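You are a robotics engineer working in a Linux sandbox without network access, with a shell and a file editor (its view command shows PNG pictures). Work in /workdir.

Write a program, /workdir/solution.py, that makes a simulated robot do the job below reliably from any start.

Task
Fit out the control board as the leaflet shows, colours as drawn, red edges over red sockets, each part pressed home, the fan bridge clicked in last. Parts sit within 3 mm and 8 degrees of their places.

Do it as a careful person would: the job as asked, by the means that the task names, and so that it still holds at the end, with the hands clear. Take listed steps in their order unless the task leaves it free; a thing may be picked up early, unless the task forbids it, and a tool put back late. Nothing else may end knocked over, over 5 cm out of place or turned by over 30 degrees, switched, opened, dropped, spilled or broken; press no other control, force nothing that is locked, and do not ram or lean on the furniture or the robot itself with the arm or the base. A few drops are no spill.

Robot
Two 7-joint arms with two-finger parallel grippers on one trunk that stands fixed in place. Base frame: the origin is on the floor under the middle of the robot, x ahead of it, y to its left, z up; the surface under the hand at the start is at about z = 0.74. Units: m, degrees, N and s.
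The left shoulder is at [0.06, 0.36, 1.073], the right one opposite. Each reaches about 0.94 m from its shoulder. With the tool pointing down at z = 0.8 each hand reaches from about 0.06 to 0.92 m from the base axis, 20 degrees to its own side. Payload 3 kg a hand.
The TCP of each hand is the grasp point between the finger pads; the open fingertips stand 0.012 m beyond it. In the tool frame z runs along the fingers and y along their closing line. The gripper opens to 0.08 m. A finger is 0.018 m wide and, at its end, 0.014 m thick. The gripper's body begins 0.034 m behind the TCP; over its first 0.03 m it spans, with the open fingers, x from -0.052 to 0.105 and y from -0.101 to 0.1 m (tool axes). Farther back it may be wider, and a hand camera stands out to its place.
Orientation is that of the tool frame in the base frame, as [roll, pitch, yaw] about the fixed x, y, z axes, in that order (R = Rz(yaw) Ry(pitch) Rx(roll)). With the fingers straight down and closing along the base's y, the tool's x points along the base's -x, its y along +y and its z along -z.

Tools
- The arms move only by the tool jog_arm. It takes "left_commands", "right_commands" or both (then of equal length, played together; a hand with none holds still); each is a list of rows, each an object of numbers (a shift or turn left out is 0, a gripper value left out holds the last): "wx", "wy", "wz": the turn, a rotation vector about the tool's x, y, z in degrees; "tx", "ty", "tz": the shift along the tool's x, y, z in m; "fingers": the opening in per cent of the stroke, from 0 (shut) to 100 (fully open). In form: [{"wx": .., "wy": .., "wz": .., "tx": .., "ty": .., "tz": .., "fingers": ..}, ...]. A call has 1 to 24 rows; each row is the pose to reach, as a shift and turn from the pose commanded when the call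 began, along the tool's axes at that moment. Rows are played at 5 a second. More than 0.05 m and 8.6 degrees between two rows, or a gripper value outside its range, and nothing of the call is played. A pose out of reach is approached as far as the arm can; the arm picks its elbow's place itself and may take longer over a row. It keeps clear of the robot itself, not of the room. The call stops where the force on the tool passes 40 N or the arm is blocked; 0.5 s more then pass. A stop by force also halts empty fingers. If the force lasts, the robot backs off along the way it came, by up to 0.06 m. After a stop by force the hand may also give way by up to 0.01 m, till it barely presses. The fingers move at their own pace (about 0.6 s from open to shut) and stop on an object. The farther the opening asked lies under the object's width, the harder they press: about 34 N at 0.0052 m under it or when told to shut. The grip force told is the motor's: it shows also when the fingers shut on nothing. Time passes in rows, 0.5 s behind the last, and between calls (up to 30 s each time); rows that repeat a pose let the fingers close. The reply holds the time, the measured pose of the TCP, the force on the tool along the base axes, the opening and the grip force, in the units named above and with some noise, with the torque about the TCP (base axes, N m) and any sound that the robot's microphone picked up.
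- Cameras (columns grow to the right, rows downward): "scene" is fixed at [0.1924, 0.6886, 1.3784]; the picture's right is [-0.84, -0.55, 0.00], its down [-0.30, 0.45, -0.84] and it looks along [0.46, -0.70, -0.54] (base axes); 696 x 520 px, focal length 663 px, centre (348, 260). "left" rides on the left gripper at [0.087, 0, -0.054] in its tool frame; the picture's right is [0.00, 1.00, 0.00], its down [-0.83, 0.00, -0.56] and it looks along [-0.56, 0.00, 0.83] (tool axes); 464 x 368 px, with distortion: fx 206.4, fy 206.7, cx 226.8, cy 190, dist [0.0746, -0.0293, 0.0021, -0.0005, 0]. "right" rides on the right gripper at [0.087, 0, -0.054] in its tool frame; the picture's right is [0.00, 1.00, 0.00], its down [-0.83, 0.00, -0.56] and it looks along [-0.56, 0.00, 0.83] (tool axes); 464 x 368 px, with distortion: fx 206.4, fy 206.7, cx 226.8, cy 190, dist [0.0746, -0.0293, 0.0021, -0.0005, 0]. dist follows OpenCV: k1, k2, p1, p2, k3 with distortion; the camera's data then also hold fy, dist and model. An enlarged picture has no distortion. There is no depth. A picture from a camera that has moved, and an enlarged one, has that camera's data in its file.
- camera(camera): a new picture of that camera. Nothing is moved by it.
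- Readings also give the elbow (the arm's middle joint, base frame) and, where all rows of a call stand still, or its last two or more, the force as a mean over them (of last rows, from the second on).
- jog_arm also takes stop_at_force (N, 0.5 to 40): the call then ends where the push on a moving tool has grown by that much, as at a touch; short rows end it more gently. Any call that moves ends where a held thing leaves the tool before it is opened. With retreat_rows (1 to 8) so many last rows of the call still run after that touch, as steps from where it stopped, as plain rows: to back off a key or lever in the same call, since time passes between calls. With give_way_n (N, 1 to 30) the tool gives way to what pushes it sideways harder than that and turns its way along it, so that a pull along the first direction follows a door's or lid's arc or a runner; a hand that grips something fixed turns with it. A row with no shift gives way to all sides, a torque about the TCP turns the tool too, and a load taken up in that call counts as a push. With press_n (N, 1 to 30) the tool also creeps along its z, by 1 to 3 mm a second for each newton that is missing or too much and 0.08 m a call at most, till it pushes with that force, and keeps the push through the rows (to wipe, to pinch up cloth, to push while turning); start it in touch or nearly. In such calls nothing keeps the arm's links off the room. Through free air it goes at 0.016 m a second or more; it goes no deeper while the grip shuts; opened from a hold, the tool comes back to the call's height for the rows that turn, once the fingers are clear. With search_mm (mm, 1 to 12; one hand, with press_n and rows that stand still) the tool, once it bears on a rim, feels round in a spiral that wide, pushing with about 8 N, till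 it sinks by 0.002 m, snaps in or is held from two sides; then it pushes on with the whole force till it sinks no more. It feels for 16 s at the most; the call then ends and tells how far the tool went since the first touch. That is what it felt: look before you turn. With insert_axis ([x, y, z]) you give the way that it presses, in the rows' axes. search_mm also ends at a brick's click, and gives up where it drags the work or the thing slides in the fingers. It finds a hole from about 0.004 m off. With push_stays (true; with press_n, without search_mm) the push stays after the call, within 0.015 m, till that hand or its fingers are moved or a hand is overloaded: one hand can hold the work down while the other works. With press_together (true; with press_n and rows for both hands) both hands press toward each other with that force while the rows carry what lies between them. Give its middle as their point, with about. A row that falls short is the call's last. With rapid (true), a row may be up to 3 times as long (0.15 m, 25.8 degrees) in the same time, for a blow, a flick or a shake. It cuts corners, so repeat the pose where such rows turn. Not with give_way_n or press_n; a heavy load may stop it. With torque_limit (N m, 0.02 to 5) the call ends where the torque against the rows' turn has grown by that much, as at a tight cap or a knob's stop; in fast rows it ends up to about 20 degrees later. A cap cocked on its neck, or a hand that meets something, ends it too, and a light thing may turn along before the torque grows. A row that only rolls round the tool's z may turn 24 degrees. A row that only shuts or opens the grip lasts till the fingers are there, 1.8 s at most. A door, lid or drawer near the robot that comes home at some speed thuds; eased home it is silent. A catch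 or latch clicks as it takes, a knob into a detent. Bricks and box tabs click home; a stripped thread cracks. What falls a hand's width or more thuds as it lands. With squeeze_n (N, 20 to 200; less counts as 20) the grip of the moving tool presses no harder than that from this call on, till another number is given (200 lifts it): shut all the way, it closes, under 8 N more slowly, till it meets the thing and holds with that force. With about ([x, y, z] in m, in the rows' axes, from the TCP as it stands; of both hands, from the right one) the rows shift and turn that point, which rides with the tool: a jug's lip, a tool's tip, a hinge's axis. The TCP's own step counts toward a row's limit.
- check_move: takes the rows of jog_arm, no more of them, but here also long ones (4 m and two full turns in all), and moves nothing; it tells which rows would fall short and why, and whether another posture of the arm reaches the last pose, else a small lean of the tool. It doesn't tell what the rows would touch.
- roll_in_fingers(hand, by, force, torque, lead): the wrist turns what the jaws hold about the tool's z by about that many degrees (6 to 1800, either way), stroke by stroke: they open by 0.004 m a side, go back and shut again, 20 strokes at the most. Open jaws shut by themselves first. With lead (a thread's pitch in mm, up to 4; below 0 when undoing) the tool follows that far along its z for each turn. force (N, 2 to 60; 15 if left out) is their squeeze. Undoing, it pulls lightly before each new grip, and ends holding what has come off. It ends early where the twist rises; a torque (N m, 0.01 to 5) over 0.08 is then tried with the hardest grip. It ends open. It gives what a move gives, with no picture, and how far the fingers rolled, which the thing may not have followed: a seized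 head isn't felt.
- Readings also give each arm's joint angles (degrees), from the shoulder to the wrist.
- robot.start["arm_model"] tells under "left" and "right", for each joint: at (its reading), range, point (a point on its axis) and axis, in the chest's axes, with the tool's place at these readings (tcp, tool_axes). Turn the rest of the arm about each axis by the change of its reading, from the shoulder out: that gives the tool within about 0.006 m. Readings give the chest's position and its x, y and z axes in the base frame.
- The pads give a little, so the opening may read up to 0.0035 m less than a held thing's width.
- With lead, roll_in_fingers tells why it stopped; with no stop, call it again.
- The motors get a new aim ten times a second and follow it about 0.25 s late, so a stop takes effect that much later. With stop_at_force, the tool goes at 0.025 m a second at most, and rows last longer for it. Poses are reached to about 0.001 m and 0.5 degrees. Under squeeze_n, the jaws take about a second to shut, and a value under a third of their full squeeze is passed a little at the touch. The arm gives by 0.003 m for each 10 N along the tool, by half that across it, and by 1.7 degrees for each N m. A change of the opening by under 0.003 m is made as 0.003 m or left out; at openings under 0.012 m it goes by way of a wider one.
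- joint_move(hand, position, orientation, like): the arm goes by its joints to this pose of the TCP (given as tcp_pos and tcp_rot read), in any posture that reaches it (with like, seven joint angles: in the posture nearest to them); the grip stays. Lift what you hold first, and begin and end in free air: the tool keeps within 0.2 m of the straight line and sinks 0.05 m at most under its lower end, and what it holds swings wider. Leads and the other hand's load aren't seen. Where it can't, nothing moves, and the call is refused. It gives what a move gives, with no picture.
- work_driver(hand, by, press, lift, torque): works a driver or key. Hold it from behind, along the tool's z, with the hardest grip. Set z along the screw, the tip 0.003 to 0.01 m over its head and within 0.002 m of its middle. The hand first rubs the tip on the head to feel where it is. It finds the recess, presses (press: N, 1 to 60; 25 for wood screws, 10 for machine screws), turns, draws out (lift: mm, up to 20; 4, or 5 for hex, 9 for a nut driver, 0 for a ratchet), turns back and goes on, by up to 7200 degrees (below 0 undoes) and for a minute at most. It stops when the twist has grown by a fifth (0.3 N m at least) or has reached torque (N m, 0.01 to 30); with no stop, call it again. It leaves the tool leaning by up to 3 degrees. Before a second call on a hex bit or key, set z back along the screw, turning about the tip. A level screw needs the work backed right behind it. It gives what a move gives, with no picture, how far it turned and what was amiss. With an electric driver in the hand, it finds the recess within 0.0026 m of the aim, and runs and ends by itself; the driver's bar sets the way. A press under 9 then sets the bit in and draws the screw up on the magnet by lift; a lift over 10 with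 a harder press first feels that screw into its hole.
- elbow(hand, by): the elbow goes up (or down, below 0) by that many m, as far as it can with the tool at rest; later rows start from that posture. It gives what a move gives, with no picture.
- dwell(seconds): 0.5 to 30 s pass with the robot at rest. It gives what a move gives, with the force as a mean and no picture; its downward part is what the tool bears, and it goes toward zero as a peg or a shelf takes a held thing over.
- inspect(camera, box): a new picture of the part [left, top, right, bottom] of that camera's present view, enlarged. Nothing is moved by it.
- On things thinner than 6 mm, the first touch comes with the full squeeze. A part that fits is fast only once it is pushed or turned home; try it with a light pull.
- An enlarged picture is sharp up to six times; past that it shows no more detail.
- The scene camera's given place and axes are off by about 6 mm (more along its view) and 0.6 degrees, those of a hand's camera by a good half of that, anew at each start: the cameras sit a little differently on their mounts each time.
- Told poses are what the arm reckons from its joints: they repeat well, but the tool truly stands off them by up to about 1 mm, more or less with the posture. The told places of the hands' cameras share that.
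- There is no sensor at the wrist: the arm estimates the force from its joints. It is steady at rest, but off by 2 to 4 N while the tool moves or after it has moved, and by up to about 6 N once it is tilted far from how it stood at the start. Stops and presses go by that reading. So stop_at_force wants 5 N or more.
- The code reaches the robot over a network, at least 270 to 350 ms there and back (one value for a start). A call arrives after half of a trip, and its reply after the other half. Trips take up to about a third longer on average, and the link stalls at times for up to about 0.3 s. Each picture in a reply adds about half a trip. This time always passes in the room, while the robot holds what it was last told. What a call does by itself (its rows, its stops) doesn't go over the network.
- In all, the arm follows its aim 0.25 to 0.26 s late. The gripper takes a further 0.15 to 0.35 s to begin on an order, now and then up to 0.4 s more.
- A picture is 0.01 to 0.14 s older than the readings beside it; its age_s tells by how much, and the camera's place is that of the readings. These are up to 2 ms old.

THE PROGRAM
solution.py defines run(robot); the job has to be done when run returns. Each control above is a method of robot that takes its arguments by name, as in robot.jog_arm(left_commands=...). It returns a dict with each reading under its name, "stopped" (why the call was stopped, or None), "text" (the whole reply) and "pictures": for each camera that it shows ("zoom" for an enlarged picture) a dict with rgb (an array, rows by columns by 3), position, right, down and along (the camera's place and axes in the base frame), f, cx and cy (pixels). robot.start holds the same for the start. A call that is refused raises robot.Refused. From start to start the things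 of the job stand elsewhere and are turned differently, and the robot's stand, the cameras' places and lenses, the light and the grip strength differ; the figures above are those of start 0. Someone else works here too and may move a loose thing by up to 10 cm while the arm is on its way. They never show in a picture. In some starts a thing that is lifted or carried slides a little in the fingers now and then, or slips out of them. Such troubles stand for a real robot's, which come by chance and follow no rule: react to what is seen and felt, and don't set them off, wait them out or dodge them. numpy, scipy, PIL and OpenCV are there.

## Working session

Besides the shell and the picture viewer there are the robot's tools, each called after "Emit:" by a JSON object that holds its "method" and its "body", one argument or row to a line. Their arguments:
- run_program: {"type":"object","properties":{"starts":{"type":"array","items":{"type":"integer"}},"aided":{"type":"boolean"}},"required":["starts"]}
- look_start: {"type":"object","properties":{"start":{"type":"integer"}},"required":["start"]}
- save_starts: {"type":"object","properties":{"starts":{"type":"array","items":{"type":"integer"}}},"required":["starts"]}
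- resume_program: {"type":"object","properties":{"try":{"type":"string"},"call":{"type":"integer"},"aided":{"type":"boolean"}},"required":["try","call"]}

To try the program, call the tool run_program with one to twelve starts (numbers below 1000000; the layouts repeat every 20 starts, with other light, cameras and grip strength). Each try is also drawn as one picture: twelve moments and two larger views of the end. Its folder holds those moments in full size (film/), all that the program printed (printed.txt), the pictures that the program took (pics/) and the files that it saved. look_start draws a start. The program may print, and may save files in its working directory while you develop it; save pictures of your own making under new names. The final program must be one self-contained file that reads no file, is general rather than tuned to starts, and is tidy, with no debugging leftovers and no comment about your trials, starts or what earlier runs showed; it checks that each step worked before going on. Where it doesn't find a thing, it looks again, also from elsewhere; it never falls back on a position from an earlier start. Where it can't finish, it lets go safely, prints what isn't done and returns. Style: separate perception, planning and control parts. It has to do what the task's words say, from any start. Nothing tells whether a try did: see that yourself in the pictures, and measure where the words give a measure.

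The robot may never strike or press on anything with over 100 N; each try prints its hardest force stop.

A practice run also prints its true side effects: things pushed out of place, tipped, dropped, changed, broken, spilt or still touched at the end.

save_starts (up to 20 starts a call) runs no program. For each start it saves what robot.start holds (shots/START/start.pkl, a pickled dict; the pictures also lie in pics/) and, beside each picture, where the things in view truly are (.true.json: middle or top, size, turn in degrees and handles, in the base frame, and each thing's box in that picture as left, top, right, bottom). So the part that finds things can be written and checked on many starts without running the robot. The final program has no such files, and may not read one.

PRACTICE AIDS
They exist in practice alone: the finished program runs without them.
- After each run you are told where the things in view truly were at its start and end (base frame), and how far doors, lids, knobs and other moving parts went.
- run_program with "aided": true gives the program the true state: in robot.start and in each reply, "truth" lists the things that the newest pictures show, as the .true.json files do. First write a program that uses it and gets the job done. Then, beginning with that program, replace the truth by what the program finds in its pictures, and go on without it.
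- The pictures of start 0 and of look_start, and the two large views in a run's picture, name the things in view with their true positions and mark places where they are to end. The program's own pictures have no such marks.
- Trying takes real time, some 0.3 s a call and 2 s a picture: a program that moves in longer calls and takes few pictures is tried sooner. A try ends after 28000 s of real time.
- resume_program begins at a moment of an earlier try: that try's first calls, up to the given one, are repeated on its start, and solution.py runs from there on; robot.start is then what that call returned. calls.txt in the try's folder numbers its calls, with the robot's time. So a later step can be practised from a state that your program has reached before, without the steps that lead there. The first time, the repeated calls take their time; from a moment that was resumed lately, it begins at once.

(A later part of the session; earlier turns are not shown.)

```bash
cd /workdir && cat src/00_head.py src/44_plan.py
```

```text
"""Fits out the control board as the leaflet shows.

Every part is found by colour, measured by fitting its shape to enlarged pictures, turned upright
by passing it from hand to hand where it lies on its side, and pressed into its socket.

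Parts of this file: geometry, shapes, perception, planning, control, the job.
"""
import copy
import functools
import itertools
from dataclasses import dataclass, field

import cv2
import numpy as np
from scipy.spatial import ConvexHull
from scipy.spatial.transform import Rotation

MM = 0.001
TABLE = 0.74
HANDS = ("left", "right")
OTHER = {"left": "right", "right": "left"}
SIDE = {"left": 1, "right": -1}
UP = np.array([0.0, 0.0, 1.0])


class Trouble(Exception):
    """A step did not work; the job decides whether to try it again."""


# ======================================================================================
# Geometry
# ======================================================================================

def turn(axis, degrees):
    return Rotation.from_euler(axis, degrees, degrees=True).as_matrix()


def pose(position=(0, 0, 0), rotation=None):
    T = np.eye(4)
    T[:3, 3] = position
    if rotation is not None:
        T[:3, :3] = rotation
    return T


def inverse(T):
    return pose(-T[:3, :3].T @ T[:3, 3], T[:3, :3].T)


def apply(T, points):
    """Points moved by a pose, or by each of a stack of poses."""
    if T.ndim == 3:
        return np.asarray(points) @ T[:, :3, :3].transpose(0, 2, 1) + T[:, None, :3, 3]
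    return np.asarray(points) @ T[:3, :3].T + T[:3, 3]


def shifted(T, shift):
    return pose(T[:3, 3] + shift, T[:3, :3])


def twist(step):
    """The pose of a shift (first three numbers) and a rotation vector (last three)."""
    return pose(step[:3], Rotation.from_rotvec(step[3:]).as_matrix())


def step_of(T):
    return np.r_[T[:3, 3], Rotation.from_matrix(T[:3, :3]).as_rotvec()]


def backed(T, by):
    """A tool's pose drawn back along its own fingers."""
    return T @ pose([0, 0, -by])


def angle_of(R):
    return float(np.degrees(np.arccos(np.clip((np.trace(R[:3, :3]) - 1) / 2, -1, 1))))


def angle_between(a, b):
    return float(np.degrees(np.arccos(np.clip(unit(a) @ unit(b), -1, 1))))


def unit(v):
    v = np.asarray(v, float)
    return v / (np.linalg.norm(v, axis=-1, keepdims=True) + 1e-12)


def distance(a, b):
    return float(np.linalg.norm(np.asarray(a) - np.asarray(b)))


def alike(A, B, shift, degrees):
    """Whether two poses differ by less than this."""
    return distance(A[:3, 3], B[:3, 3]) < shift and angle_of(inverse(A) @ B) < degrees


def axes(y, z):
    """The rotation with this z axis whose y axis is nearest to the given one."""
    z = unit(z)
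    x = unit(np.cross(y, z))
    return np.column_stack([x, np.cross(z, x), z])


DOWN = np.diag([-1.0, 1.0, -1.0])
HALF_TURN = np.diag([-1.0, -1.0, 1.0, 1.0])



# ======================================================================================
# Planning: picks, hand-overs and routes
# ======================================================================================

HOVER = 0.07
ROCKING = 8
STRAIN_COST = 0.12
LEG = np.radians(90)
MEETING_PLACES = ((-0.19, 0.04, 0.07), (-0.19, 0, 0.07), (-0.19, 0.04, 0.09), (-0.18, 0, 0.09), (-0.18, 0, 0.11),
                  (-0.17, -0.04, 0.13), (-0.17, -0.07, 0.2), (-0.05, -0.1, 0.27))


@dataclass
class Stance:
    """A pose of a hand, with the postures there and at HOVER behind it."""
    hand: str
    tool: np.ndarray
    posture: np.ndarray
    hover: np.ndarray
    strain: float


@dataclass
class Meeting:
    """Where one hand shows a part and the other takes it from its top."""
    giver: Stance
    taker: Stance
    top: Grip
    merit: float


@dataclass
class Pick:
    """How to take a part, with the stance of the other hand where that has to hold the holder down."""
    stance: Stance
    grip: Grip
    merit: float
    helper: Stance = None


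@dataclass
class Push:
    stance: Stance
    shift: np.ndarray
    merit: float


def upright_worth(limit, cost):
    """Rates tool poses in a part's frame by how straight they come down on its top."""
    return lambda tools: np.where(lean_of(tools) < limit, -cost * lean_of(tools) / 15, -np.inf)


def from_above(tools):
    """Rates tool poses by how straight they come down on the table."""
    return np.where(lean_of(tools) < 58, -0.25 * (lean_of(tools) / 45) ** 2, -np.inf)


def rocked(frame, degrees):
    """A part's pose tipped about its pins."""
    return frame @ pose([0, 0, -5 * MM], turn("x", degrees)) @ pose([0, 0, 5 * MM])


class Planner:
    def __init__(self, arms, scene):
        self.arms, self.scene = arms, scene
        self.failed, self.stuck = [], []
        self.rests = {hand: self.stances(hand, [pose([0.36, SIDE[hand] * 0.4, 1.03], DOWN)], [])[0].posture
                      for hand in HANDS}
        self.resting = {hand: self.limbs(hand, self.rests[hand]) for hand in HANDS}

    def stances(self, hand, tools, things):
        """For each pose, the easiest stance whose links keep clear of the things, or None.

        A pose near one at which something has failed counts as a hard one.
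        """
        arm, tools = self.arms[hand], np.array(tools)
        angles, strains = arm.postures(tools)
        gaps = clearance(things, arm.spheres(angles.reshape(-1, 7)), arm.RADII).reshape(strains.shape)
        strains = np.where(gaps > 5 * MM, strains + 2 * ramp(gaps, 0.03, 0), np.inf)
        for failed in self.failed:
            strains[np.abs((tools - failed)[:, :3] * [1, 1, 1, 10]).max((1, 2)) < 0.3] += 5
        rows, best = np.arange(len(tools)), strains.argmin(1)
        hovers, reached = arm.solve(backed(tools, HOVER), angles[rows, best], 14, 0.1)
        reached &= np.isfinite(strains[rows, best]) & (clearance(things, arm.spheres(hovers), arm.RADII) > 5 * MM)
        return [Stance(hand, tools[n], angles[n, best[n]], hovers[n], strains[n, best[n]]) if reached[n] else None
                for n in rows]

    def seats(self, kind, socket):
        frame = self.scene.socket(socket)
        return [frame, frame @ HALF_TURN] if kind.either_way else [frame]

    def seating(self, hand, kind, grip, socket):
        """The easiest stance that sets a part held like this into its socket, or None."""
        if lean_of(grip.tool) > 34 or abs(grip.tool[2, 1]) > 0.2 or np.linalg.norm(grip.tool[:2, 3]) > 0.02:
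            return None
        things = self.scene.obstacles()
        tools = np.array([seat @ grip.tool for seat in self.seats(kind, socket)])
        tools = tools[gripper_clearance(things, tools, grip.width + 3 * MM) > 0.3 * MM]
        found = [stance for stance in self.stances(hand, tools, things) if stance] if len(tools) else []
        return min(found, key=lambda stance: stance.strain, default=None)

    def tops(self, kind, socket):
        """The grips straight from above with which a part can be seated."""
        def rate(tools):
            off_centre = np.abs(((tools[:, :3, 3] - kind.shape.centre) * tools[:, :3, 0]).sum(1))
            return np.where(off_centre < 1.1 * MM, upright_worth(1, 0)(tools), -np.inf)
        found = clear_grips(square_grips(kind), rate, seen_from(self.scene.socket(socket), self.scene.obstacles()))
        return [grip for grip in found if grip.merit > found[0].merit - 0.5]

    def meeting(self, hand, grip, top):
        """The easiest place and orientation for passing a part to the other hand, or None."""
        giving, taking = grip.tool[:3, 2], top.tool[:3, 2]
        own = axes(giving + taking + 1e-3 * top.tool[:3, 0], giving - taking)
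        across = axes(-UP, [0, -SIDE[hand], 0])
        turns = [turn("zx", (yaw, pitch)) @ across @ turn("z", roll) @ own.T for roll in range(0, 360, 30)
                 for yaw, pitch in ((0, 0), (25, 0), (-25, 0), (0, 20), (0, -20), (0, 35), (0, -35))]
        things, found = self.scene.obstacles(), []
        for x, y, height in MEETING_PLACES:
            place = apply(self.scene.board.frame, [x, y, height])
            frames = np.array([pose(place, rotation) for rotation in turns])
            for held, back in ((grip, 0), (grip, HOVER), (top, 0), (top, HOVER)):
                frames = frames[gripper_clearance(things, backed(frames @ held.tool, back), STROKE, 0.03) > 0.018]
            if len(frames):
                pairs = zip(self.stances(hand, frames @ grip.tool, things),
                            self.stances(OTHER[hand], frames @ top.tool, things))
                found += [Meeting(giver, taker, top, -STRAIN_COST * (giver.strain + taker.strain) - 3 * height)
                          for giver, taker in pairs if giver and taker]
            if any(meeting.merit > -0.9 for meeting in found):
                break
        return max(found, key=lambda meeting: meeting.merit, default=None)

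    def handover(self, hand, kind, grip, socket):
        """The best way to pass a part that is held like this on to the other hand, or None."""
        tops, found = self.tops(kind, socket), []
        if not tops:
            return None
        tools, widths = np.array([top.tool for top in tops]), np.array([top.width for top in tops])
        giver = gripper_at(grip.tool, grip.width)[:1] + gripper_at(grip.tool, grip.opening)
        gaps = np.minimum(finger_clearance(giver, tools, widths), gripper_clearance(giver, tools, opening_for(widths)))
        scores = np.array([top.merit for top in tops]) + comfort(gaps + 0.8 * MM)
        for n in unlike(tops, scores):
            if found and scores[n] < max(merit for merit, _ in found) + 0.4:
                break
            seating = self.seating(OTHER[hand], kind, tops[n], socket)
            meeting = seating and self.meeting(hand, grip, tops[n])
            if meeting:
                found.append((scores[n] + meeting.merit - STRAIN_COST * seating.strain, meeting))
        return max(found, key=lambda pair: pair[0], default=(0, None))[1]

    def picks(self, part, grips):
        """The best of the grips that a hand can reach, the best first."""
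        things, found = self.scene.obstacles(part), []
        grips = [grips[n] for n in unlike(grips)[:20]]
        for hand in HANDS if grips else ():
            stances = self.stances(hand, [part.frame @ grip.tool for grip in grips], things + self.resting[OTHER[hand]])
            found += [Pick(stance, grip, grip.merit - STRAIN_COST * stance.strain)
                      for stance, grip in zip(stances, grips) if stance]
        return sorted(found, key=lambda pick: -pick.merit)

    def direct_pick(self, part, socket):
        """The best pick after which the same hand can seat the part, or None."""
        things, found = self.scene.obstacles(part), []
        for seat in self.seats(part.kind, socket):
            grips = clear_grips(square_grips(part.kind),
                                lambda tools: from_above(part.frame @ tools) + upright_worth(31, 0.15)(tools),
                                seen_from(part.frame, things) + seen_from(seat, things))
            for pick in self.picks(part, grips)[:6]:
                seating = self.seating(pick.stance.hand, part.kind, pick.grip, socket)
                if seating:
                    found.append(Pick(pick.stance, pick.grip, pick.merit - STRAIN_COST * seating.strain))
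        return max(found, key=lambda pick: pick.merit, default=None)

    def passing_pick(self, part, socket):
        """The best pick after which the other hand can take the part over, or None."""
        around, grips = seen_from(part.frame, self.scene.obstacles(part)), []
        for top in self.tops(part.kind, socket):
            def rate(tools):
                apart = tools[:, :3, 2] @ top.tool[:3, 2] < 0.1
                return np.where(apart, top.merit - 1, -np.inf) + from_above(part.frame @ tools)
            taker = gripper_at(top.tool, top.width)[:1] + gripper_at(top.tool, top.opening)
            grips += clear_grips(square_grips(part.kind), rate, around + taker)
        for pick in self.picks(part, grips)[:5]:
            if self.handover(pick.stance.hand, part.kind, pick.grip, socket):
                return pick
        return None

    def any_pick(self, part):
        """The best pick that merely lifts the part, or None."""
        around = seen_from(part.frame, self.scene.obstacles(part))
        grips = [grip for some in (square_grips(part.kind), rough_grips(part)) if some
                 for grip in clear_grips(some, lambda tools: from_above(part.frame @ tools), around)]
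        return next(iter(self.picks(part, grips)), None)

    def stuck_in(self, part):
        """The holder that a part has been found to be stuck in, or None."""
        return self.scene.holder_of(part) if any(distance(part.middle, place) < 0.015 for place in self.stuck) else None

    def steadyings(self, part, holder):
        """Poses of the shut fingers just over a holder's plate or sockets, the best first.

        Each comes with the share of its push that keeps the holder from tipping when the part is pulled.
        """
        shape, pulled = holder.shape, apply(inverse(holder.frame), part.middle)
        spots = np.vstack([lattice((-72, 72), (-47, 47), 4, 12), shape.middle + shape.half * UP]) + 3 * MM * UP
        shares = np.min([(shape.high + side * spots) / np.maximum(shape.high + side * pulled, MM) for side in (-1, 1)], 0)
        shares = shares[:, :2].min(1)
        spots, shares, tools = apply(holder.frame, spots[shares > 0.35]), shares[shares > 0.35], []
        for yaw, tilt in itertools.product(range(0, 360, 15), (0, 20, -20, -32, -42, -48)):
            rotation = turn("yz", (tilt, yaw)) @ DOWN
            tips = TIP_SKIN[0] @ rotation.T
            tools += [pose(spot, rotation) for spot in spots - tips[tips[:, 2] < tips[:, 2].min() + MM].mean(0)]
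        tools, shares = np.array(tools), np.resize(shares, len(tools))
        clear = np.argsort(-shares)
        for back in (0, 0.015):
            clear = clear[gripper_clearance(self.scene.obstacles(), backed(tools[clear], back), 0) > 2 * MM]
        return tools[clear], shares[clear]

    def steadied_pick(self, part, holder):
        """The best pick for rocking a part out of its holder while the other hand holds that down, or None."""
        def rate(poses):
            return np.where(lean_of(part.frame @ poses) < 50, -np.abs(poses[:, 0, 1]), -np.inf)

        things, (tools, shares), found = self.scene.obstacles(), self.steadyings(part, holder), []
        frames = [rocked(part.frame, degrees) for degrees in (0, -ROCKING, ROCKING)] + [shifted(part.frame, 0.012 * UP)]
        grips = clear_grips(square_grips(part.kind), rate, seen_from(part.frame, self.scene.obstacles(part)))
        grips = [grip for grip in grips if grip.merit > grips[0].merit - 0.3
                 and gripper_clearance(self.scene.obstacles(part), frames @ grip.tool, grip.width).min() > 0]
        for pick in self.picks(part, grips):
            stance, grip = pick.stance, pick.grip
            limbs = self.limbs(stance.hand, stance.posture, grip.width)
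            swept = [thing for frame in frames for thing in gripper_at(frame @ grip.tool, grip.width)]
            clear = np.flatnonzero(pick.merit + 3 * shares > max([other.merit for other in found], default=-np.inf))
            for back, near in ((0, limbs), (0, swept), (0.02, limbs), (0.045, limbs), (HOVER, limbs)):
                clear = clear[gripper_clearance(near, backed(tools[clear], back), 0) > 3 * MM]
            helpers = self.stances(OTHER[stance.hand], tools[clear[:60]], things + limbs) if len(clear) else []
            found += [Pick(stance, grip, pick.merit + 3 * shares[n] - STRAIN_COST * helper.strain, helper)
                      for n, helper in zip(clear, helpers) if helper]
        return max(found, key=lambda pick: pick.merit, default=None)

    def pick(self, part, socket):
        """A pick that leads on to the socket if there is a good one, else one to move the part to a better place."""
        holder = self.stuck_in(part)
        found = holder and self.steadied_pick(part, holder)
        if found:
            return found
        for plan, worth in ((self.direct_pick, 0.3), (self.passing_pick, 0), (lambda *_: self.any_pick(part), -1.3)):
            if found is None or found.merit < worth + 0.5:
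                pick = plan(part, socket)
                if pick and (found is None or pick.merit + worth > found.merit):
                    found = Pick(pick.stance, pick.grip, pick.merit + worth)
        return found

    def room_at(self, spots, without=None):
        """What places are worth for picking from: the room round them, less a cost toward the table's front edge."""
        room = clearance(self.scene.things(without), spots[:, None], enough=0.06)
        room = np.minimum(room, clearance([self.scene.leaflet], spots[:, None], enough=0.15) / 2)
        forward = self.scene.board.frame[0, 3] - spots[:, 0]
        return room - 0.1 * np.maximum(forward, 0) - np.maximum(forward - 0.125, 0)

    def free_spots(self, near):
        """Places well on the table with room all round, the best first."""
        spots = apply(self.scene.board.frame, lattice((-400, 400), (-120, 70), 10, 20))
        return spots[best_of_each(spots / 0.06, self.room_at(spots) - 0.03 * np.linalg.norm(spots - near, axis=1))]

    def slides(self, part):
        """Level shifts that take a part to more room and meet nothing on the way, the best first."""
        skin, lengths = apply(part.frame, part.shape.skin(4 * MM)) + 1.5 * MM * UP, np.arange(0, 0.2, 0.005)
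        shifts = []
        for way in turn("z", np.arange(0, 360, 10)[:, None])[:, :, 0]:
            gaps = clearance(self.scene.things(part), skin + lengths[:, None, None] * way, enough=MM)
            shifts += [length * way for length in lengths[np.logical_and.accumulate(gaps > gaps[0] - 1.5 * MM)][3:]]
        shifts = np.reshape(shifts, (-1, 3))
        worth = self.room_at(part.middle + shifts, part) - 0.1 * np.linalg.norm(shifts, axis=1)
        return shifts[best_of_each(np.column_stack([4 * unit(shifts), shifts / 0.06]), worth)]

    def pusher(self, part, shift):
        """The stance from which the shut fingers can slide a part by this much, or None."""
        things, skin, way = self.scene.obstacles(part), apply(part.frame, part.shape.skin(2 * MM)), unit(shift)
        low, high, tools, flaws = skin[:, 2].min(), skin[:, 2].max(), [], []
        for roll, tilt, lean in itertools.product(range(0, 360, 90), (0, -25, 25), (0, -20, 20)):
            rotation = axes(way, -UP) @ turn("yx", (tilt, lean)) @ turn("z", roll)
            tips = FINGER_SKIN[0] @ rotation.T
            lowest = tips[:, 2].min()
            for height, aside in itertools.product(np.array([2, 5, 9]) * MM, np.array([0, -5, 5]) * MM):
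                if low + height < high - 2.5 * MM:
                    front = (tips[tips[:, 2] - lowest < high - low - height + 2 * MM] @ way).max()
                    place = part.middle + aside * np.cross(UP, way) + way * (((skin - part.middle) @ way).min() - 3 * MM - front)
                    tools.append(pose([*place[:2], low + height - lowest], rotation))
                    flaws.append(lean_of(tools[-1]) / 30 + 120 * height + 80 * abs(aside))
        tools, clear = np.reshape(tools, (-1, 4, 4)), np.argsort(flaws)
        path = [(backed(tools, back), things + [part]) for back in (0, 0.01, 0.025)]
        for poses, around in path + [(pose(way * gone) @ tools, things) for gone in np.arange(distance(shift, 0) + 4 * MM, 0, -0.01)]:
            clear = clear[gripper_clearance(around, poses[clear], 0) > 1.2 * MM]
        found, clear = [], clear[:12]
        for hand in HANDS if len(clear) else ():
            starts, ends = (self.stances(hand, poses[clear], things + self.resting[OTHER[hand]]) for poses in (tools, pose(shift) @ tools))
            found += [(flaws[n] + 0.3 * (start.strain + end.strain), start) for n, start, end in zip(clear, starts, ends) if start and end]
        return min(found, key=lambda pair: pair[0], default=(0, None))[1]

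    def push(self, part, socket):
        """The best way to slide a part to where it can be picked up, or None."""
        found, index = [], self.scene.loose.index(part)
        for shift in () if self.stuck_in(part) else self.slides(part):
            stance = self.pusher(part, shift)
            if stance:
                self.scene.loose[index] = part_at(part.kind, shifted(part.frame, shift))
                pick = self.pick(self.scene.loose[index], socket)
                self.scene.loose[index] = part
                worth = (min(pick.merit, 0) if pick else -4) - 3 * distance(shift, 0) - STRAIN_COST * stance.strain
                found.append(Push(stance, shift + 3 * MM * unit(shift), worth - 1.7))
                if worth > -0.5 - 0.1 * len(found) or len(found) == 12:
                    break
        return max(found, key=lambda push: push.merit, default=None)

    def lay_downs(self, hand, load, near):
        """Stances that lay a held part on a free spot, all unlike each other; those that leave it upright come first."""
        kind, grip = load.kind, load.grip
        things, spots = self.scene.obstacles(), self.free_spots(near)[:24]
        along, closing = grip.tool[:3, 2], grip.tool[:3, 1]
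        downs = [(share, unit(way + share * (along - way))) for way in kind.shape.ways_down() for share in (0, 0.25, 0.6, 1)
                 if way @ along > -0.3]
        downs.sort(key=lambda pair: angle_between(pair[1], along) + 150 * pair[0] - 45 * (pair[1][2] < -0.99)
                   + 60 * abs(pair[1] @ closing))
        for _, down in downs:
            level = DOWN @ axes(closing, down).T
            rest = pose([*-(level @ kind.shape.centre)[:2], -(kind.shape.corners @ level.T)[:, 2].min()], level)
            frames = np.array([pose([*spot[:2], TABLE], turn("z", yaw)) @ rest for spot in spots for yaw in (0, 90, 180, 270)])
            gaps = np.minimum(gripper_clearance(things, frames @ grip.tool, grip.opening + 6 * MM),
                              clearance(self.scene.things(), apply(frames, kind.shape.skin(6 * MM)), 15 * MM))
            clear = np.flatnonzero(gaps > 0.8 * MM)
            stances = self.stances(hand, frames[clear] @ grip.tool, things) if len(clear) else []
            worth = np.array([-stance.strain - 0.03 * n if stance else -np.inf for n, stance in zip(clear, stances)])
            aside = (frames[clear, 1, 3] - self.scene.board.frame[1, 3]) / 0.2
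            yield from (stances[n] for n in best_of_each(np.column_stack([aside, clear % 4]), worth))

    def putting_down(self, hand, load, near, socket):
        """The stance that lays a held part where it is best picked up for its socket, or None."""
        found = []
        for stance in itertools.islice(self.lay_downs(hand, load, near), 14):
            pick = self.pick(part_at(load.kind, stance.tool @ inverse(load.grip.tool)), socket)
            found.append(((pick.merit if pick else -3) - STRAIN_COST * stance.strain, stance))
            if found[-1][0] > -0.2 - 0.03 * len(found):
                break
        return max(found, key=lambda pair: pair[0], default=(0, None))[1]

    def viewpoints(self, hand, point, ways):
        """Postures whose camera has a free sight of a point, with their yaws; ways are (yaw, tilt, distance)."""
        things = self.scene.obstacles()
        cameras = np.array([pose(point, turn("yz", (tilt, yaw)) @ DOWN @ MOUNT[:3, :3]) @ pose([0, 0, -away])
                            for yaw, tilt, away in ways])
        tools = cameras @ inverse(MOUNT)
        sight = point + unit(cameras[:, None, :3, 3] - point) * np.arange(0.03, 0.15, 0.006)[:, None]
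        free = (gripper_clearance(things, tools, STROKE, 0.03) > 0.02) & (clearance(things, sight) > 2 * MM)
        return [(stance.posture, way[0]) for stance, way, clear in zip(self.stances(hand, tools, things), ways, free)
                if stance and clear]

    def limbs(self, hand, posture, opening=STROKE):
        """An arm as things to keep clear of."""
        arm = self.arms[hand]
        links = [np.r_[middle, [0.85 * radius] * 3, 0, NONE] for middle, radius in zip(arm.spheres(posture)[0], arm.RADII)]
        return [Thing(Shape(links), np.eye(4))] + gripper_at(arm.forward(posture)[0][0], opening)

    def gaps(self, hand, postures, opening, load, things):
        """For each posture, how far the arm, its gripper and its load are from the things."""
        arm = self.arms[hand]
        tools = arm.forward(postures)[0]
        gaps = np.minimum(gripper_clearance(things, tools, opening, 0.03), clearance(things, arm.spheres(postures), arm.RADII))
        if load is None:
            return gaps
        return np.minimum(gaps, clearance(things, apply(tools @ inverse(load.grip.tool), load.kind.shape.skin(8 * MM))))

    def beneath(self, goal, start, load):
        """The posture, if any, that holds a load low under a stance, leaning as it does at the start."""
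        arm = self.arms[goal.hand]
        now = arm.forward(start)[0][0]
        for height in (0.05, 0.07, 0.09) if lean_of(now) < 65 else ():
            tools = np.array([pose([*goal.tool[:2, 3], TABLE + height], turn("z", yaw) @ now[:3, :3])
                              for yaw in range(-120, 121, 20)])
            postures, reached = arm.solve(tools, np.tile(start, (len(tools), 1)))
            reached &= self.gaps(goal.hand, postures, load.grip.width, load, self.scene.obstacles()) > 0.02
            if reached.any():
                return [min(postures[reached], key=lambda posture: distance(posture, start) + distance(posture, goal.posture))]
        return []

    def level_way(self, hand, start, goal, height, nearest, farthest):
        """Stops that take the tool along a straight line, raised to a height and kept between two values of x."""
        arm = self.arms[hand]
        ends = arm.forward([start, goal])[0][:, :3, 3]
        count = int(max(np.abs(goal - start).max() / (0.8 * LEG), distance(*ends) / 0.18)) + 2
        seeds, line = np.linspace(start, goal, count), np.linspace(*ends, count)
        tools = arm.forward(seeds)[0]
        tools[:, :3, 3] = np.clip(line, [nearest, -1, TABLE + height], [farthest, 1, 2])
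        postures, reached = arm.solve(tools, seeds, 20, 0.1)
        reached[[0, -1]] &= np.linalg.norm(tools[[0, -1], :3, 3] - ends, axis=1) > 0.01
        return list(postures[reached])

    def routes(self, hand, start, goal, opening, load, others):
        """Lists of postures that lead from start to goal well clear of everything.

        A load goes low over the table and away from its edge, so that it stays within reach if it falls.
        """
        arm, things = self.arms[hand], self.scene.obstacles() + others
        ends, places = self.gaps(hand, np.array([start, goal]), opening, load, things), arm.forward([start, goal])[0][:, :3, 3]
        middle = self.scene.board.frame[0, 3] if self.scene.board else 0.6
        ways = [(height, middle - 0.1 if load else 0, middle + out)
                for height in ((0.05, 0.07, 0.09, 0.12, 0.15) if load else ()) + (0.2, 0.28, 0.36) for out in (1, 0, -0.05, -0.1)]
        ways.sort(key=lambda way: way[0] + 0.7 * max(middle - way[2], 0))
        for stops in itertools.chain([] if load else [[]], (self.level_way(hand, start, goal, *way) for way in ways),
                                     [[self.rests[hand]]]):
            legs = list(zip([start] + stops, stops + [goal]))
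            path = np.concatenate([np.linspace(a, b, int(np.abs(b - a).max() / 0.07) + 6) for a, b in legs])
            allowed = ends - 3 * MM + 0.12 * np.linalg.norm(arm.forward(path)[0][:, None, :3, 3] - places, axis=2)
            if (self.gaps(hand, path, opening, load, things) >= np.minimum(allowed.min(1), 0.022)).all():
                yield [stop for a, b in legs for stop in np.linspace(a, b, int(np.abs(b - a).max() / LEG) + 2)[1:]]
```

```bash
cd /workdir && cat src/50_body.py src/52_scout.py
```

```text
# ======================================================================================
# Control: readings and plain moves
# ======================================================================================

@dataclass
class Load:
    """What a hand holds, and the opening that it read when it took hold."""
    kind: Kind
    grip: Grip
    reading: float
    tries: int = 0


def row_of(step):
    return dict(zip(("tx", "ty", "tz", "wx", "wy", "wz"), np.r_[step[:3], np.degrees(step[3:])].tolist()))


class Body:
    def __init__(self, robot):
        self.robot, self.reading = robot, robot.start
        chest = pose(robot.start["chest position"], np.transpose(robot.start["chest axes"]))
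        self.arms = {hand: Arm(robot.start["arm_model"][hand], chest) for hand in HANDS}
        self.offsets = dict.fromkeys(HANDS, np.eye(4))
        self.loads = dict.fromkeys(HANDS)

    def told(self, hand):
        return pose(self.reading[f"{hand}_tcp_pos"], turn("xyz", self.reading[f"{hand}_tcp_rot"]))

    def tool(self, hand):
        """The tool's pose in the frame of its camera's pictures."""
        return self.told(hand) @ self.offsets[hand]

    def posture(self, hand):
        return np.radians(self.reading[f"{hand}_joint angles"])

    def width(self, hand):
        return self.reading[f"{hand}_width"]

    def pull(self, hand):
        """The force that draws the tool down."""
        return -self.reading[f"{hand}_contact_force"][2]

    def held(self, hand):
        """The pose of the part in a hand."""
        return self.tool(hand) @ inverse(self.loads[hand].grip.tool)

    def picture(self, hand, point, size, correction):
        if point is None:
            picture = self.robot.camera(camera=hand)["pictures"][hand]
        else:
            lens = self.robot.start["pictures"][hand]
            x, y, depth = apply(inverse(self.tool(hand) @ MOUNT @ correction), point)
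            whole = np.array(np.shape(lens["rgb"])[1::-1])
            half = whole / 2 * np.clip(lens["f"] * size / depth / whole[1], 0.17, 1)
            middle = np.array([x, y]) / depth * lens["f"] * (1 + lens["dist"][0] * (x * x + y * y) / depth ** 2)
            middle = np.clip(middle + [lens["cx"], lens["cy"]], half, whole - half)
            corners = np.rint(np.r_[middle - half, middle + half]).astype(int).tolist()
            picture = self.robot.inspect(camera=hand, box=corners)["pictures"]["zoom"]
        camera = pose(picture["position"], axes(picture["down"], picture["along"]))
        self.offsets[hand] = inverse(self.told(hand)) @ camera @ inverse(MOUNT)
        return picture

    def play(self, hand, rows, **options):
        """Plays rows; tells whether they ran to their end."""
        try:
            self.reading = self.robot.jog_arm(**{f"{hand}_commands": rows}, **options)
        except self.robot.Refused as refusal:
            raise Trouble(f"a move of the {hand} hand was refused: {refusal}") from None
        return not self.reading["stopped"]

    def jog(self, hand, target, opening=None, pace=0.04, **options):
        """Moves the tool straight to a pose, at most pace metres a row; tells whether it got there."""
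        step = step_of(inverse(self.tool(hand)) @ target)
        count = min(24, int(max(np.linalg.norm(step[:3]) / pace, np.degrees(np.linalg.norm(step[3:])) / 7)) + 1)
        rows = [row_of(step * (n + 1) / count) for n in range(count)]
        if opening is not None:
            rows = [dict(row, fingers=min(100.0, 100 * opening / STROKE)) for row in rows]
        return self.play(hand, rows, **options) and distance(self.tool(hand)[:3, 3], target[:3, 3]) < 4 * MM

    def rock(self, hand, lift):
        """Rocks the held part from side to side while it is raised by this much; tells whether nothing stopped it."""
        swings = ROCKING * np.array([0.5, 1] + [1, 0, -1, -1, 0, 1] * 3 + [1, 0.5, 0, 0])
        poses = [shifted(rocked(self.held(hand), degrees) @ self.loads[hand].grip.tool, lift * min(n / 6, 1) * UP)
                 for n, degrees in enumerate(swings)]
        return self.play(hand, [row_of(step_of(inverse(self.tool(hand)) @ target)) for target in poses])

    def set_fingers(self, hand, opening):
        self.play(hand, [{"fingers": min(100.0, 100 * opening / STROKE)}] * 2)

    def release(self, hand, opening):
        """Opens the fingers to this width, or wider where they still bear on something."""
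        self.loads[hand] = None
        for wider in (0, 4, 8, 14):
            self.set_fingers(hand, opening + wider * MM)
            if self.reading[f"{hand}_grip_force"] < 5:
                return

    def press(self, hand, force, **options):
        """Pushes straight down till the force is reached; tells whether something clicked home."""
        down = (-UP @ self.tool(hand)[:3, :3]).tolist()
        self.play(hand, [{"tz": 0.0}] * 8, press_n=force, insert_axis=down, **options)
        return any(line.startswith("heard") and ("snap" in line or "click" in line) for line in self.reading["text"].splitlines())

    def swing(self, hand, posture):
        """Goes to a posture by the joints; tells whether it got there."""
        target = self.arms[hand].forward(posture)[0][0]
        orientation = Rotation.from_matrix(target[:3, :3]).as_euler("xyz", degrees=True)
        try:
            self.reading = self.robot.joint_move(hand=hand, position=target[:3, 3].tolist(),
                                                 orientation=orientation.tolist(), like=np.degrees(posture).tolist())
        except self.robot.Refused:
            return False
        return not self.reading["stopped"]


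# ======================================================================================
# Control: getting about and looking round
# ======================================================================================

class Scout:
    """Carries the hands from place to place, and their cameras to whatever has to be found."""

    def __init__(self, robot):
        self.body, self.scene = Body(robot), Scene()
        self.eyes, self.planner = Eyes(self.body, self.scene), Planner(self.body.arms, self.scene)
        for hand in HANDS:
            self.eyes.balances[hand] = white_balance(View(robot.start["pictures"][hand]))
        self.surveys, self.unsure = 0, True

    def check_load(self, hand):
        load = self.body.loads[hand]
        if load and self.body.width(hand) < load.reading - min(4 * MM, 0.5 * load.reading):
            if self.body.width(hand) < 2 * MM:
                self.body.loads[hand], self.unsure = None, True
                raise Trouble(f"the {load.kind.name} slipped out of the fingers")
            load.reading = self.body.width(hand)

    def travel(self, hand, posture):
        body, other = self.body, OTHER[hand]
        limbs = self.planner.limbs(other, body.posture(other), body.width(other))
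        limbs += [part_at(body.loads[other].kind, body.held(other))] if body.loads[other] else []
        for attempt in range(3):
            routes = self.planner.routes(hand, body.posture(hand), posture, body.width(hand), body.loads[hand], limbs)
            stops = next(itertools.islice(routes, attempt, None), None)
            arrived = stops is not None and all(body.swing(hand, stop) for stop in stops)
            self.check_load(hand)
            if arrived:
                return
        goal = body.arms[hand].forward(posture)[0][0]
        self.planner.failed += [goal, backed(goal, -HOVER)]
        raise Trouble(f"no free way for the {hand} hand")

    def rest(self, hand):
        if np.abs(self.body.posture(hand) - self.planner.rests[hand]).max() > 0.25:
            self.travel(hand, self.planner.rests[hand])

    def go_alone(self, hand, posture):
        self.rest(OTHER[hand])
        self.travel(hand, posture)

    def open_wide(self, hand):
        if self.body.loads[hand] is None and self.body.width(hand) < 0.9 * STROKE:
            self.body.set_fingers(hand, STROKE)

    def look_at(self, hand, point, ways, size=None, known=()):
        """A picture of a point, taken in the first of the ways that is free."""
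        found = self.planner.viewpoints(hand, point, ways)
        if not found:
            raise Trouble("no place to look from")
        self.go_alone(hand, found[0][0])
        self.open_wide(hand)
        return self.eyes.look(hand, None if size is None else point, size, known)

    def over_board(self, x, y):
        return apply(self.scene.board.frame, [x, y, 0.035])

    def find_board(self):
        for hand in HANDS:
            self.rest(hand)
        for hand, x, y in (("right", 0.59, -0.1), ("left", 0.59, 0.12), ("right", 0.68, -0.25), ("left", 0.5, 0)):
            view = self.look_at(hand, np.array([x, y, TABLE]), [(0, 0, 0.44)])
            frame, clearness = find_board([view])
            if clearness > 0.4:
                self.scene.board = Thing(board_shape(), frame)
                self.eyes.place_leaflet([view])
                return
        raise Trouble("the board is nowhere to be seen")

    def calibrate(self, hand):
        """Finds how the hand's camera sits, from the board's level top and the hand's own pads."""
        board, levels = self.scene.board, []
        for yaw in (-70, 70):
            view = self.look_at(hand, self.over_board(0, -0.01), [(yaw, 0, 0.22), (yaw * 0.7, 0, 0.27)], 0.2)
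            frame, seen = fit_shape([view], board.shape, find_board([view], board.frame)[0], (20, 12, 8, 5, 3, 2))
            if edge_support([view], board.shape, seen)[0] > 0.7 and angle_between(frame[:3, 2], UP) < 2:
                levels.append((view, frame))
        for tilt in (10, 25, 0):
            tool = pose([0.45, SIDE[hand] * 0.38, 1.03], turn("y", tilt) @ DOWN)
            self.travel(hand, self.planner.stances(hand, [tool], [])[0].posture)
            views, openings = [], []
            for opening, size in ((0.012, 0.04), (0.04, 0.064), (STROKE, 0.095)):
                self.body.set_fingers(hand, opening)
                views.append(self.eyes.plain(hand, self.body.tool(hand)[:3, 3], size))
                openings.append(self.body.width(hand))
            correction = calibrate_camera(views, openings, levels)
            if correction is not None:
                self.eyes.corrections[hand] = correction
                return
        raise Trouble(f"the {hand} camera does not show its own finger pads")

    def read_board(self):
        """Measures the board, and gives the socket for each step."""
        for yaw in (0, 12, -12):
            view = self.look_at("right", self.over_board(0, 0), [(yaw, 12, 0.22), (yaw, 5, 0.27)], 0.2)
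            self.scene.board.frame = find_board([view], self.scene.board.frame)[0]
            frame = self.eyes.fit_board(view)
            if frame is not None:
                self.scene.board.frame = frame
                sockets = self.eyes.read_board(view)
                self.scene.board.frame = pose([*frame[:2, 3], TABLE], axes(frame[:3, 1], UP))
                return sockets
        raise Trouble("the board could not be measured")

    def wide_views(self):
        """Pictures of the whole table top; each survey takes them from other places."""
        yaw, aside = ((0, 0), (30, 0.05), (-30, -0.05), (60, -0.1), (-60, 0.1))[self.surveys % 5]
        views = {}
        for hand, name, x, y, tilt, away in (("left", "left", -0.26, 0.08, 10, 0.32), ("left", "left", -0.26, -0.08, 10, 0.32),
                                             ("right", "middle", 0, -0.04, 0, 0.38), ("right", "middle", 0, 0.06, 0, 0.33),
                                             ("right", "right", 0.26, 0.08, 10, 0.32), ("right", "right", 0.26, -0.08, 10, 0.32)):
            ways = [(yaw, tilt, away), (yaw, tilt, away + 0.06), (0, 0, away + 0.06)]
            if self.planner.viewpoints(hand, self.over_board(x + aside, y), ways):
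                views.setdefault(name, []).append(self.look_at(hand, self.over_board(x + aside, y), ways))
        return views

    def examine(self, point, kinds):
        """Looks closely at a place from two sides; gives the part that lies there, or None."""
        away, size = (0.22, 0.19) if kinds == [BRIDGE] else (0.17, 0.06)
        yaws = np.roll([-35, 35, 0, -70, 70, -110, 110], -2 * self.surveys)
        ways = [(yaw, tilt, away + farther) for tilt, farther in ((0, 0), (15, 0.03), (-10, 0.08)) for yaw in yaws]
        for hand in sorted(HANDS, key=lambda hand: SIDE[hand] * (self.scene.board.frame[1, 3] - point[1])):
            found = self.planner.viewpoints(hand, point, ways)
            views, aims = [], []
            for posture, _ in found[:1] + [way for way in found if abs(way[1] - found[0][1]) > 50][:1]:
                self.go_alone(hand, posture)
                self.open_wide(hand)
                view, point = self.eyes.centred(hand, point, size)
                if view is None:
                    return None
                views, aims = views + [view], aims + [point]
            if views:
                return self.eyes.identify(views, aims, kinds)
        return None

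    def missing(self):
        """The kinds of the parts that are not accounted for."""
        kinds = list(STEPS)
        for thing in self.scene.loose + self.scene.seated + [load for load in self.body.loads.values() if load]:
            kinds.remove(thing.kind)
        return kinds

    def follow_up(self, views):
        """Examines what the views show and nothing known accounts for, while a part is missing."""
        scene, tried = self.scene, []
        for view in views:
            self.eyes.note(view, scene.things())
        while self.missing() and len(tried) < 30:
            patches = [patch for view in views for patch in sightings(view) if scene.on_table(patch.point)
                       and (patch.vivid > 15e-6 or not scene.on_board(patch.point))
                       and all(distance(patch.point, point) > 0.012 for point in tried)]
            if not patches:
                break
            patch = max(patches, key=lambda patch: (patch.vivid > 15e-6, patch.point[1] < scene.board.frame[1, 3],
                                                    patch.vivid))
            large = patch.length > 0.06 and patch.areas[ORANGE] > 600e-6
            kinds = [kind for kind in set(self.missing()) if (kind is BRIDGE) == large]
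            tried.append(patch.point)
            raised = 0.012 * large + PCB_TOP * MM * scene.on_board(patch.point)
            part = self.examine(patch.point + raised * UP, kinds) if kinds else None
            if part:
                scene.loose.append(part)
                for view in views:
                    self.eyes.note(view, [part])

    def survey(self):
        """Looks the table over, then the board, and measures every part there that is not known yet."""
        named = self.wide_views()
        views = sum(named.values(), [])
        self.eyes.place_leaflet(named.get("middle", []))
        self.eyes.place_holders(named)
        self.scene.loose = [part for part in self.scene.loose if still_there(views, part)]
        self.follow_up(views)
        for hand in HANDS:
            ways = [(yaw * SIDE[hand], 15, away) for yaw in np.roll([40, -20, 70], self.surveys) for away in (0.27, 0.33)]
            point = self.over_board(-0.05 * SIDE[hand], 0.01)
            if self.missing() and self.planner.viewpoints(hand, point, ways):
                self.follow_up([self.look_at(hand, point, ways, 0.22)])
        self.surveys, self.unsure = self.surveys + 1, False
```

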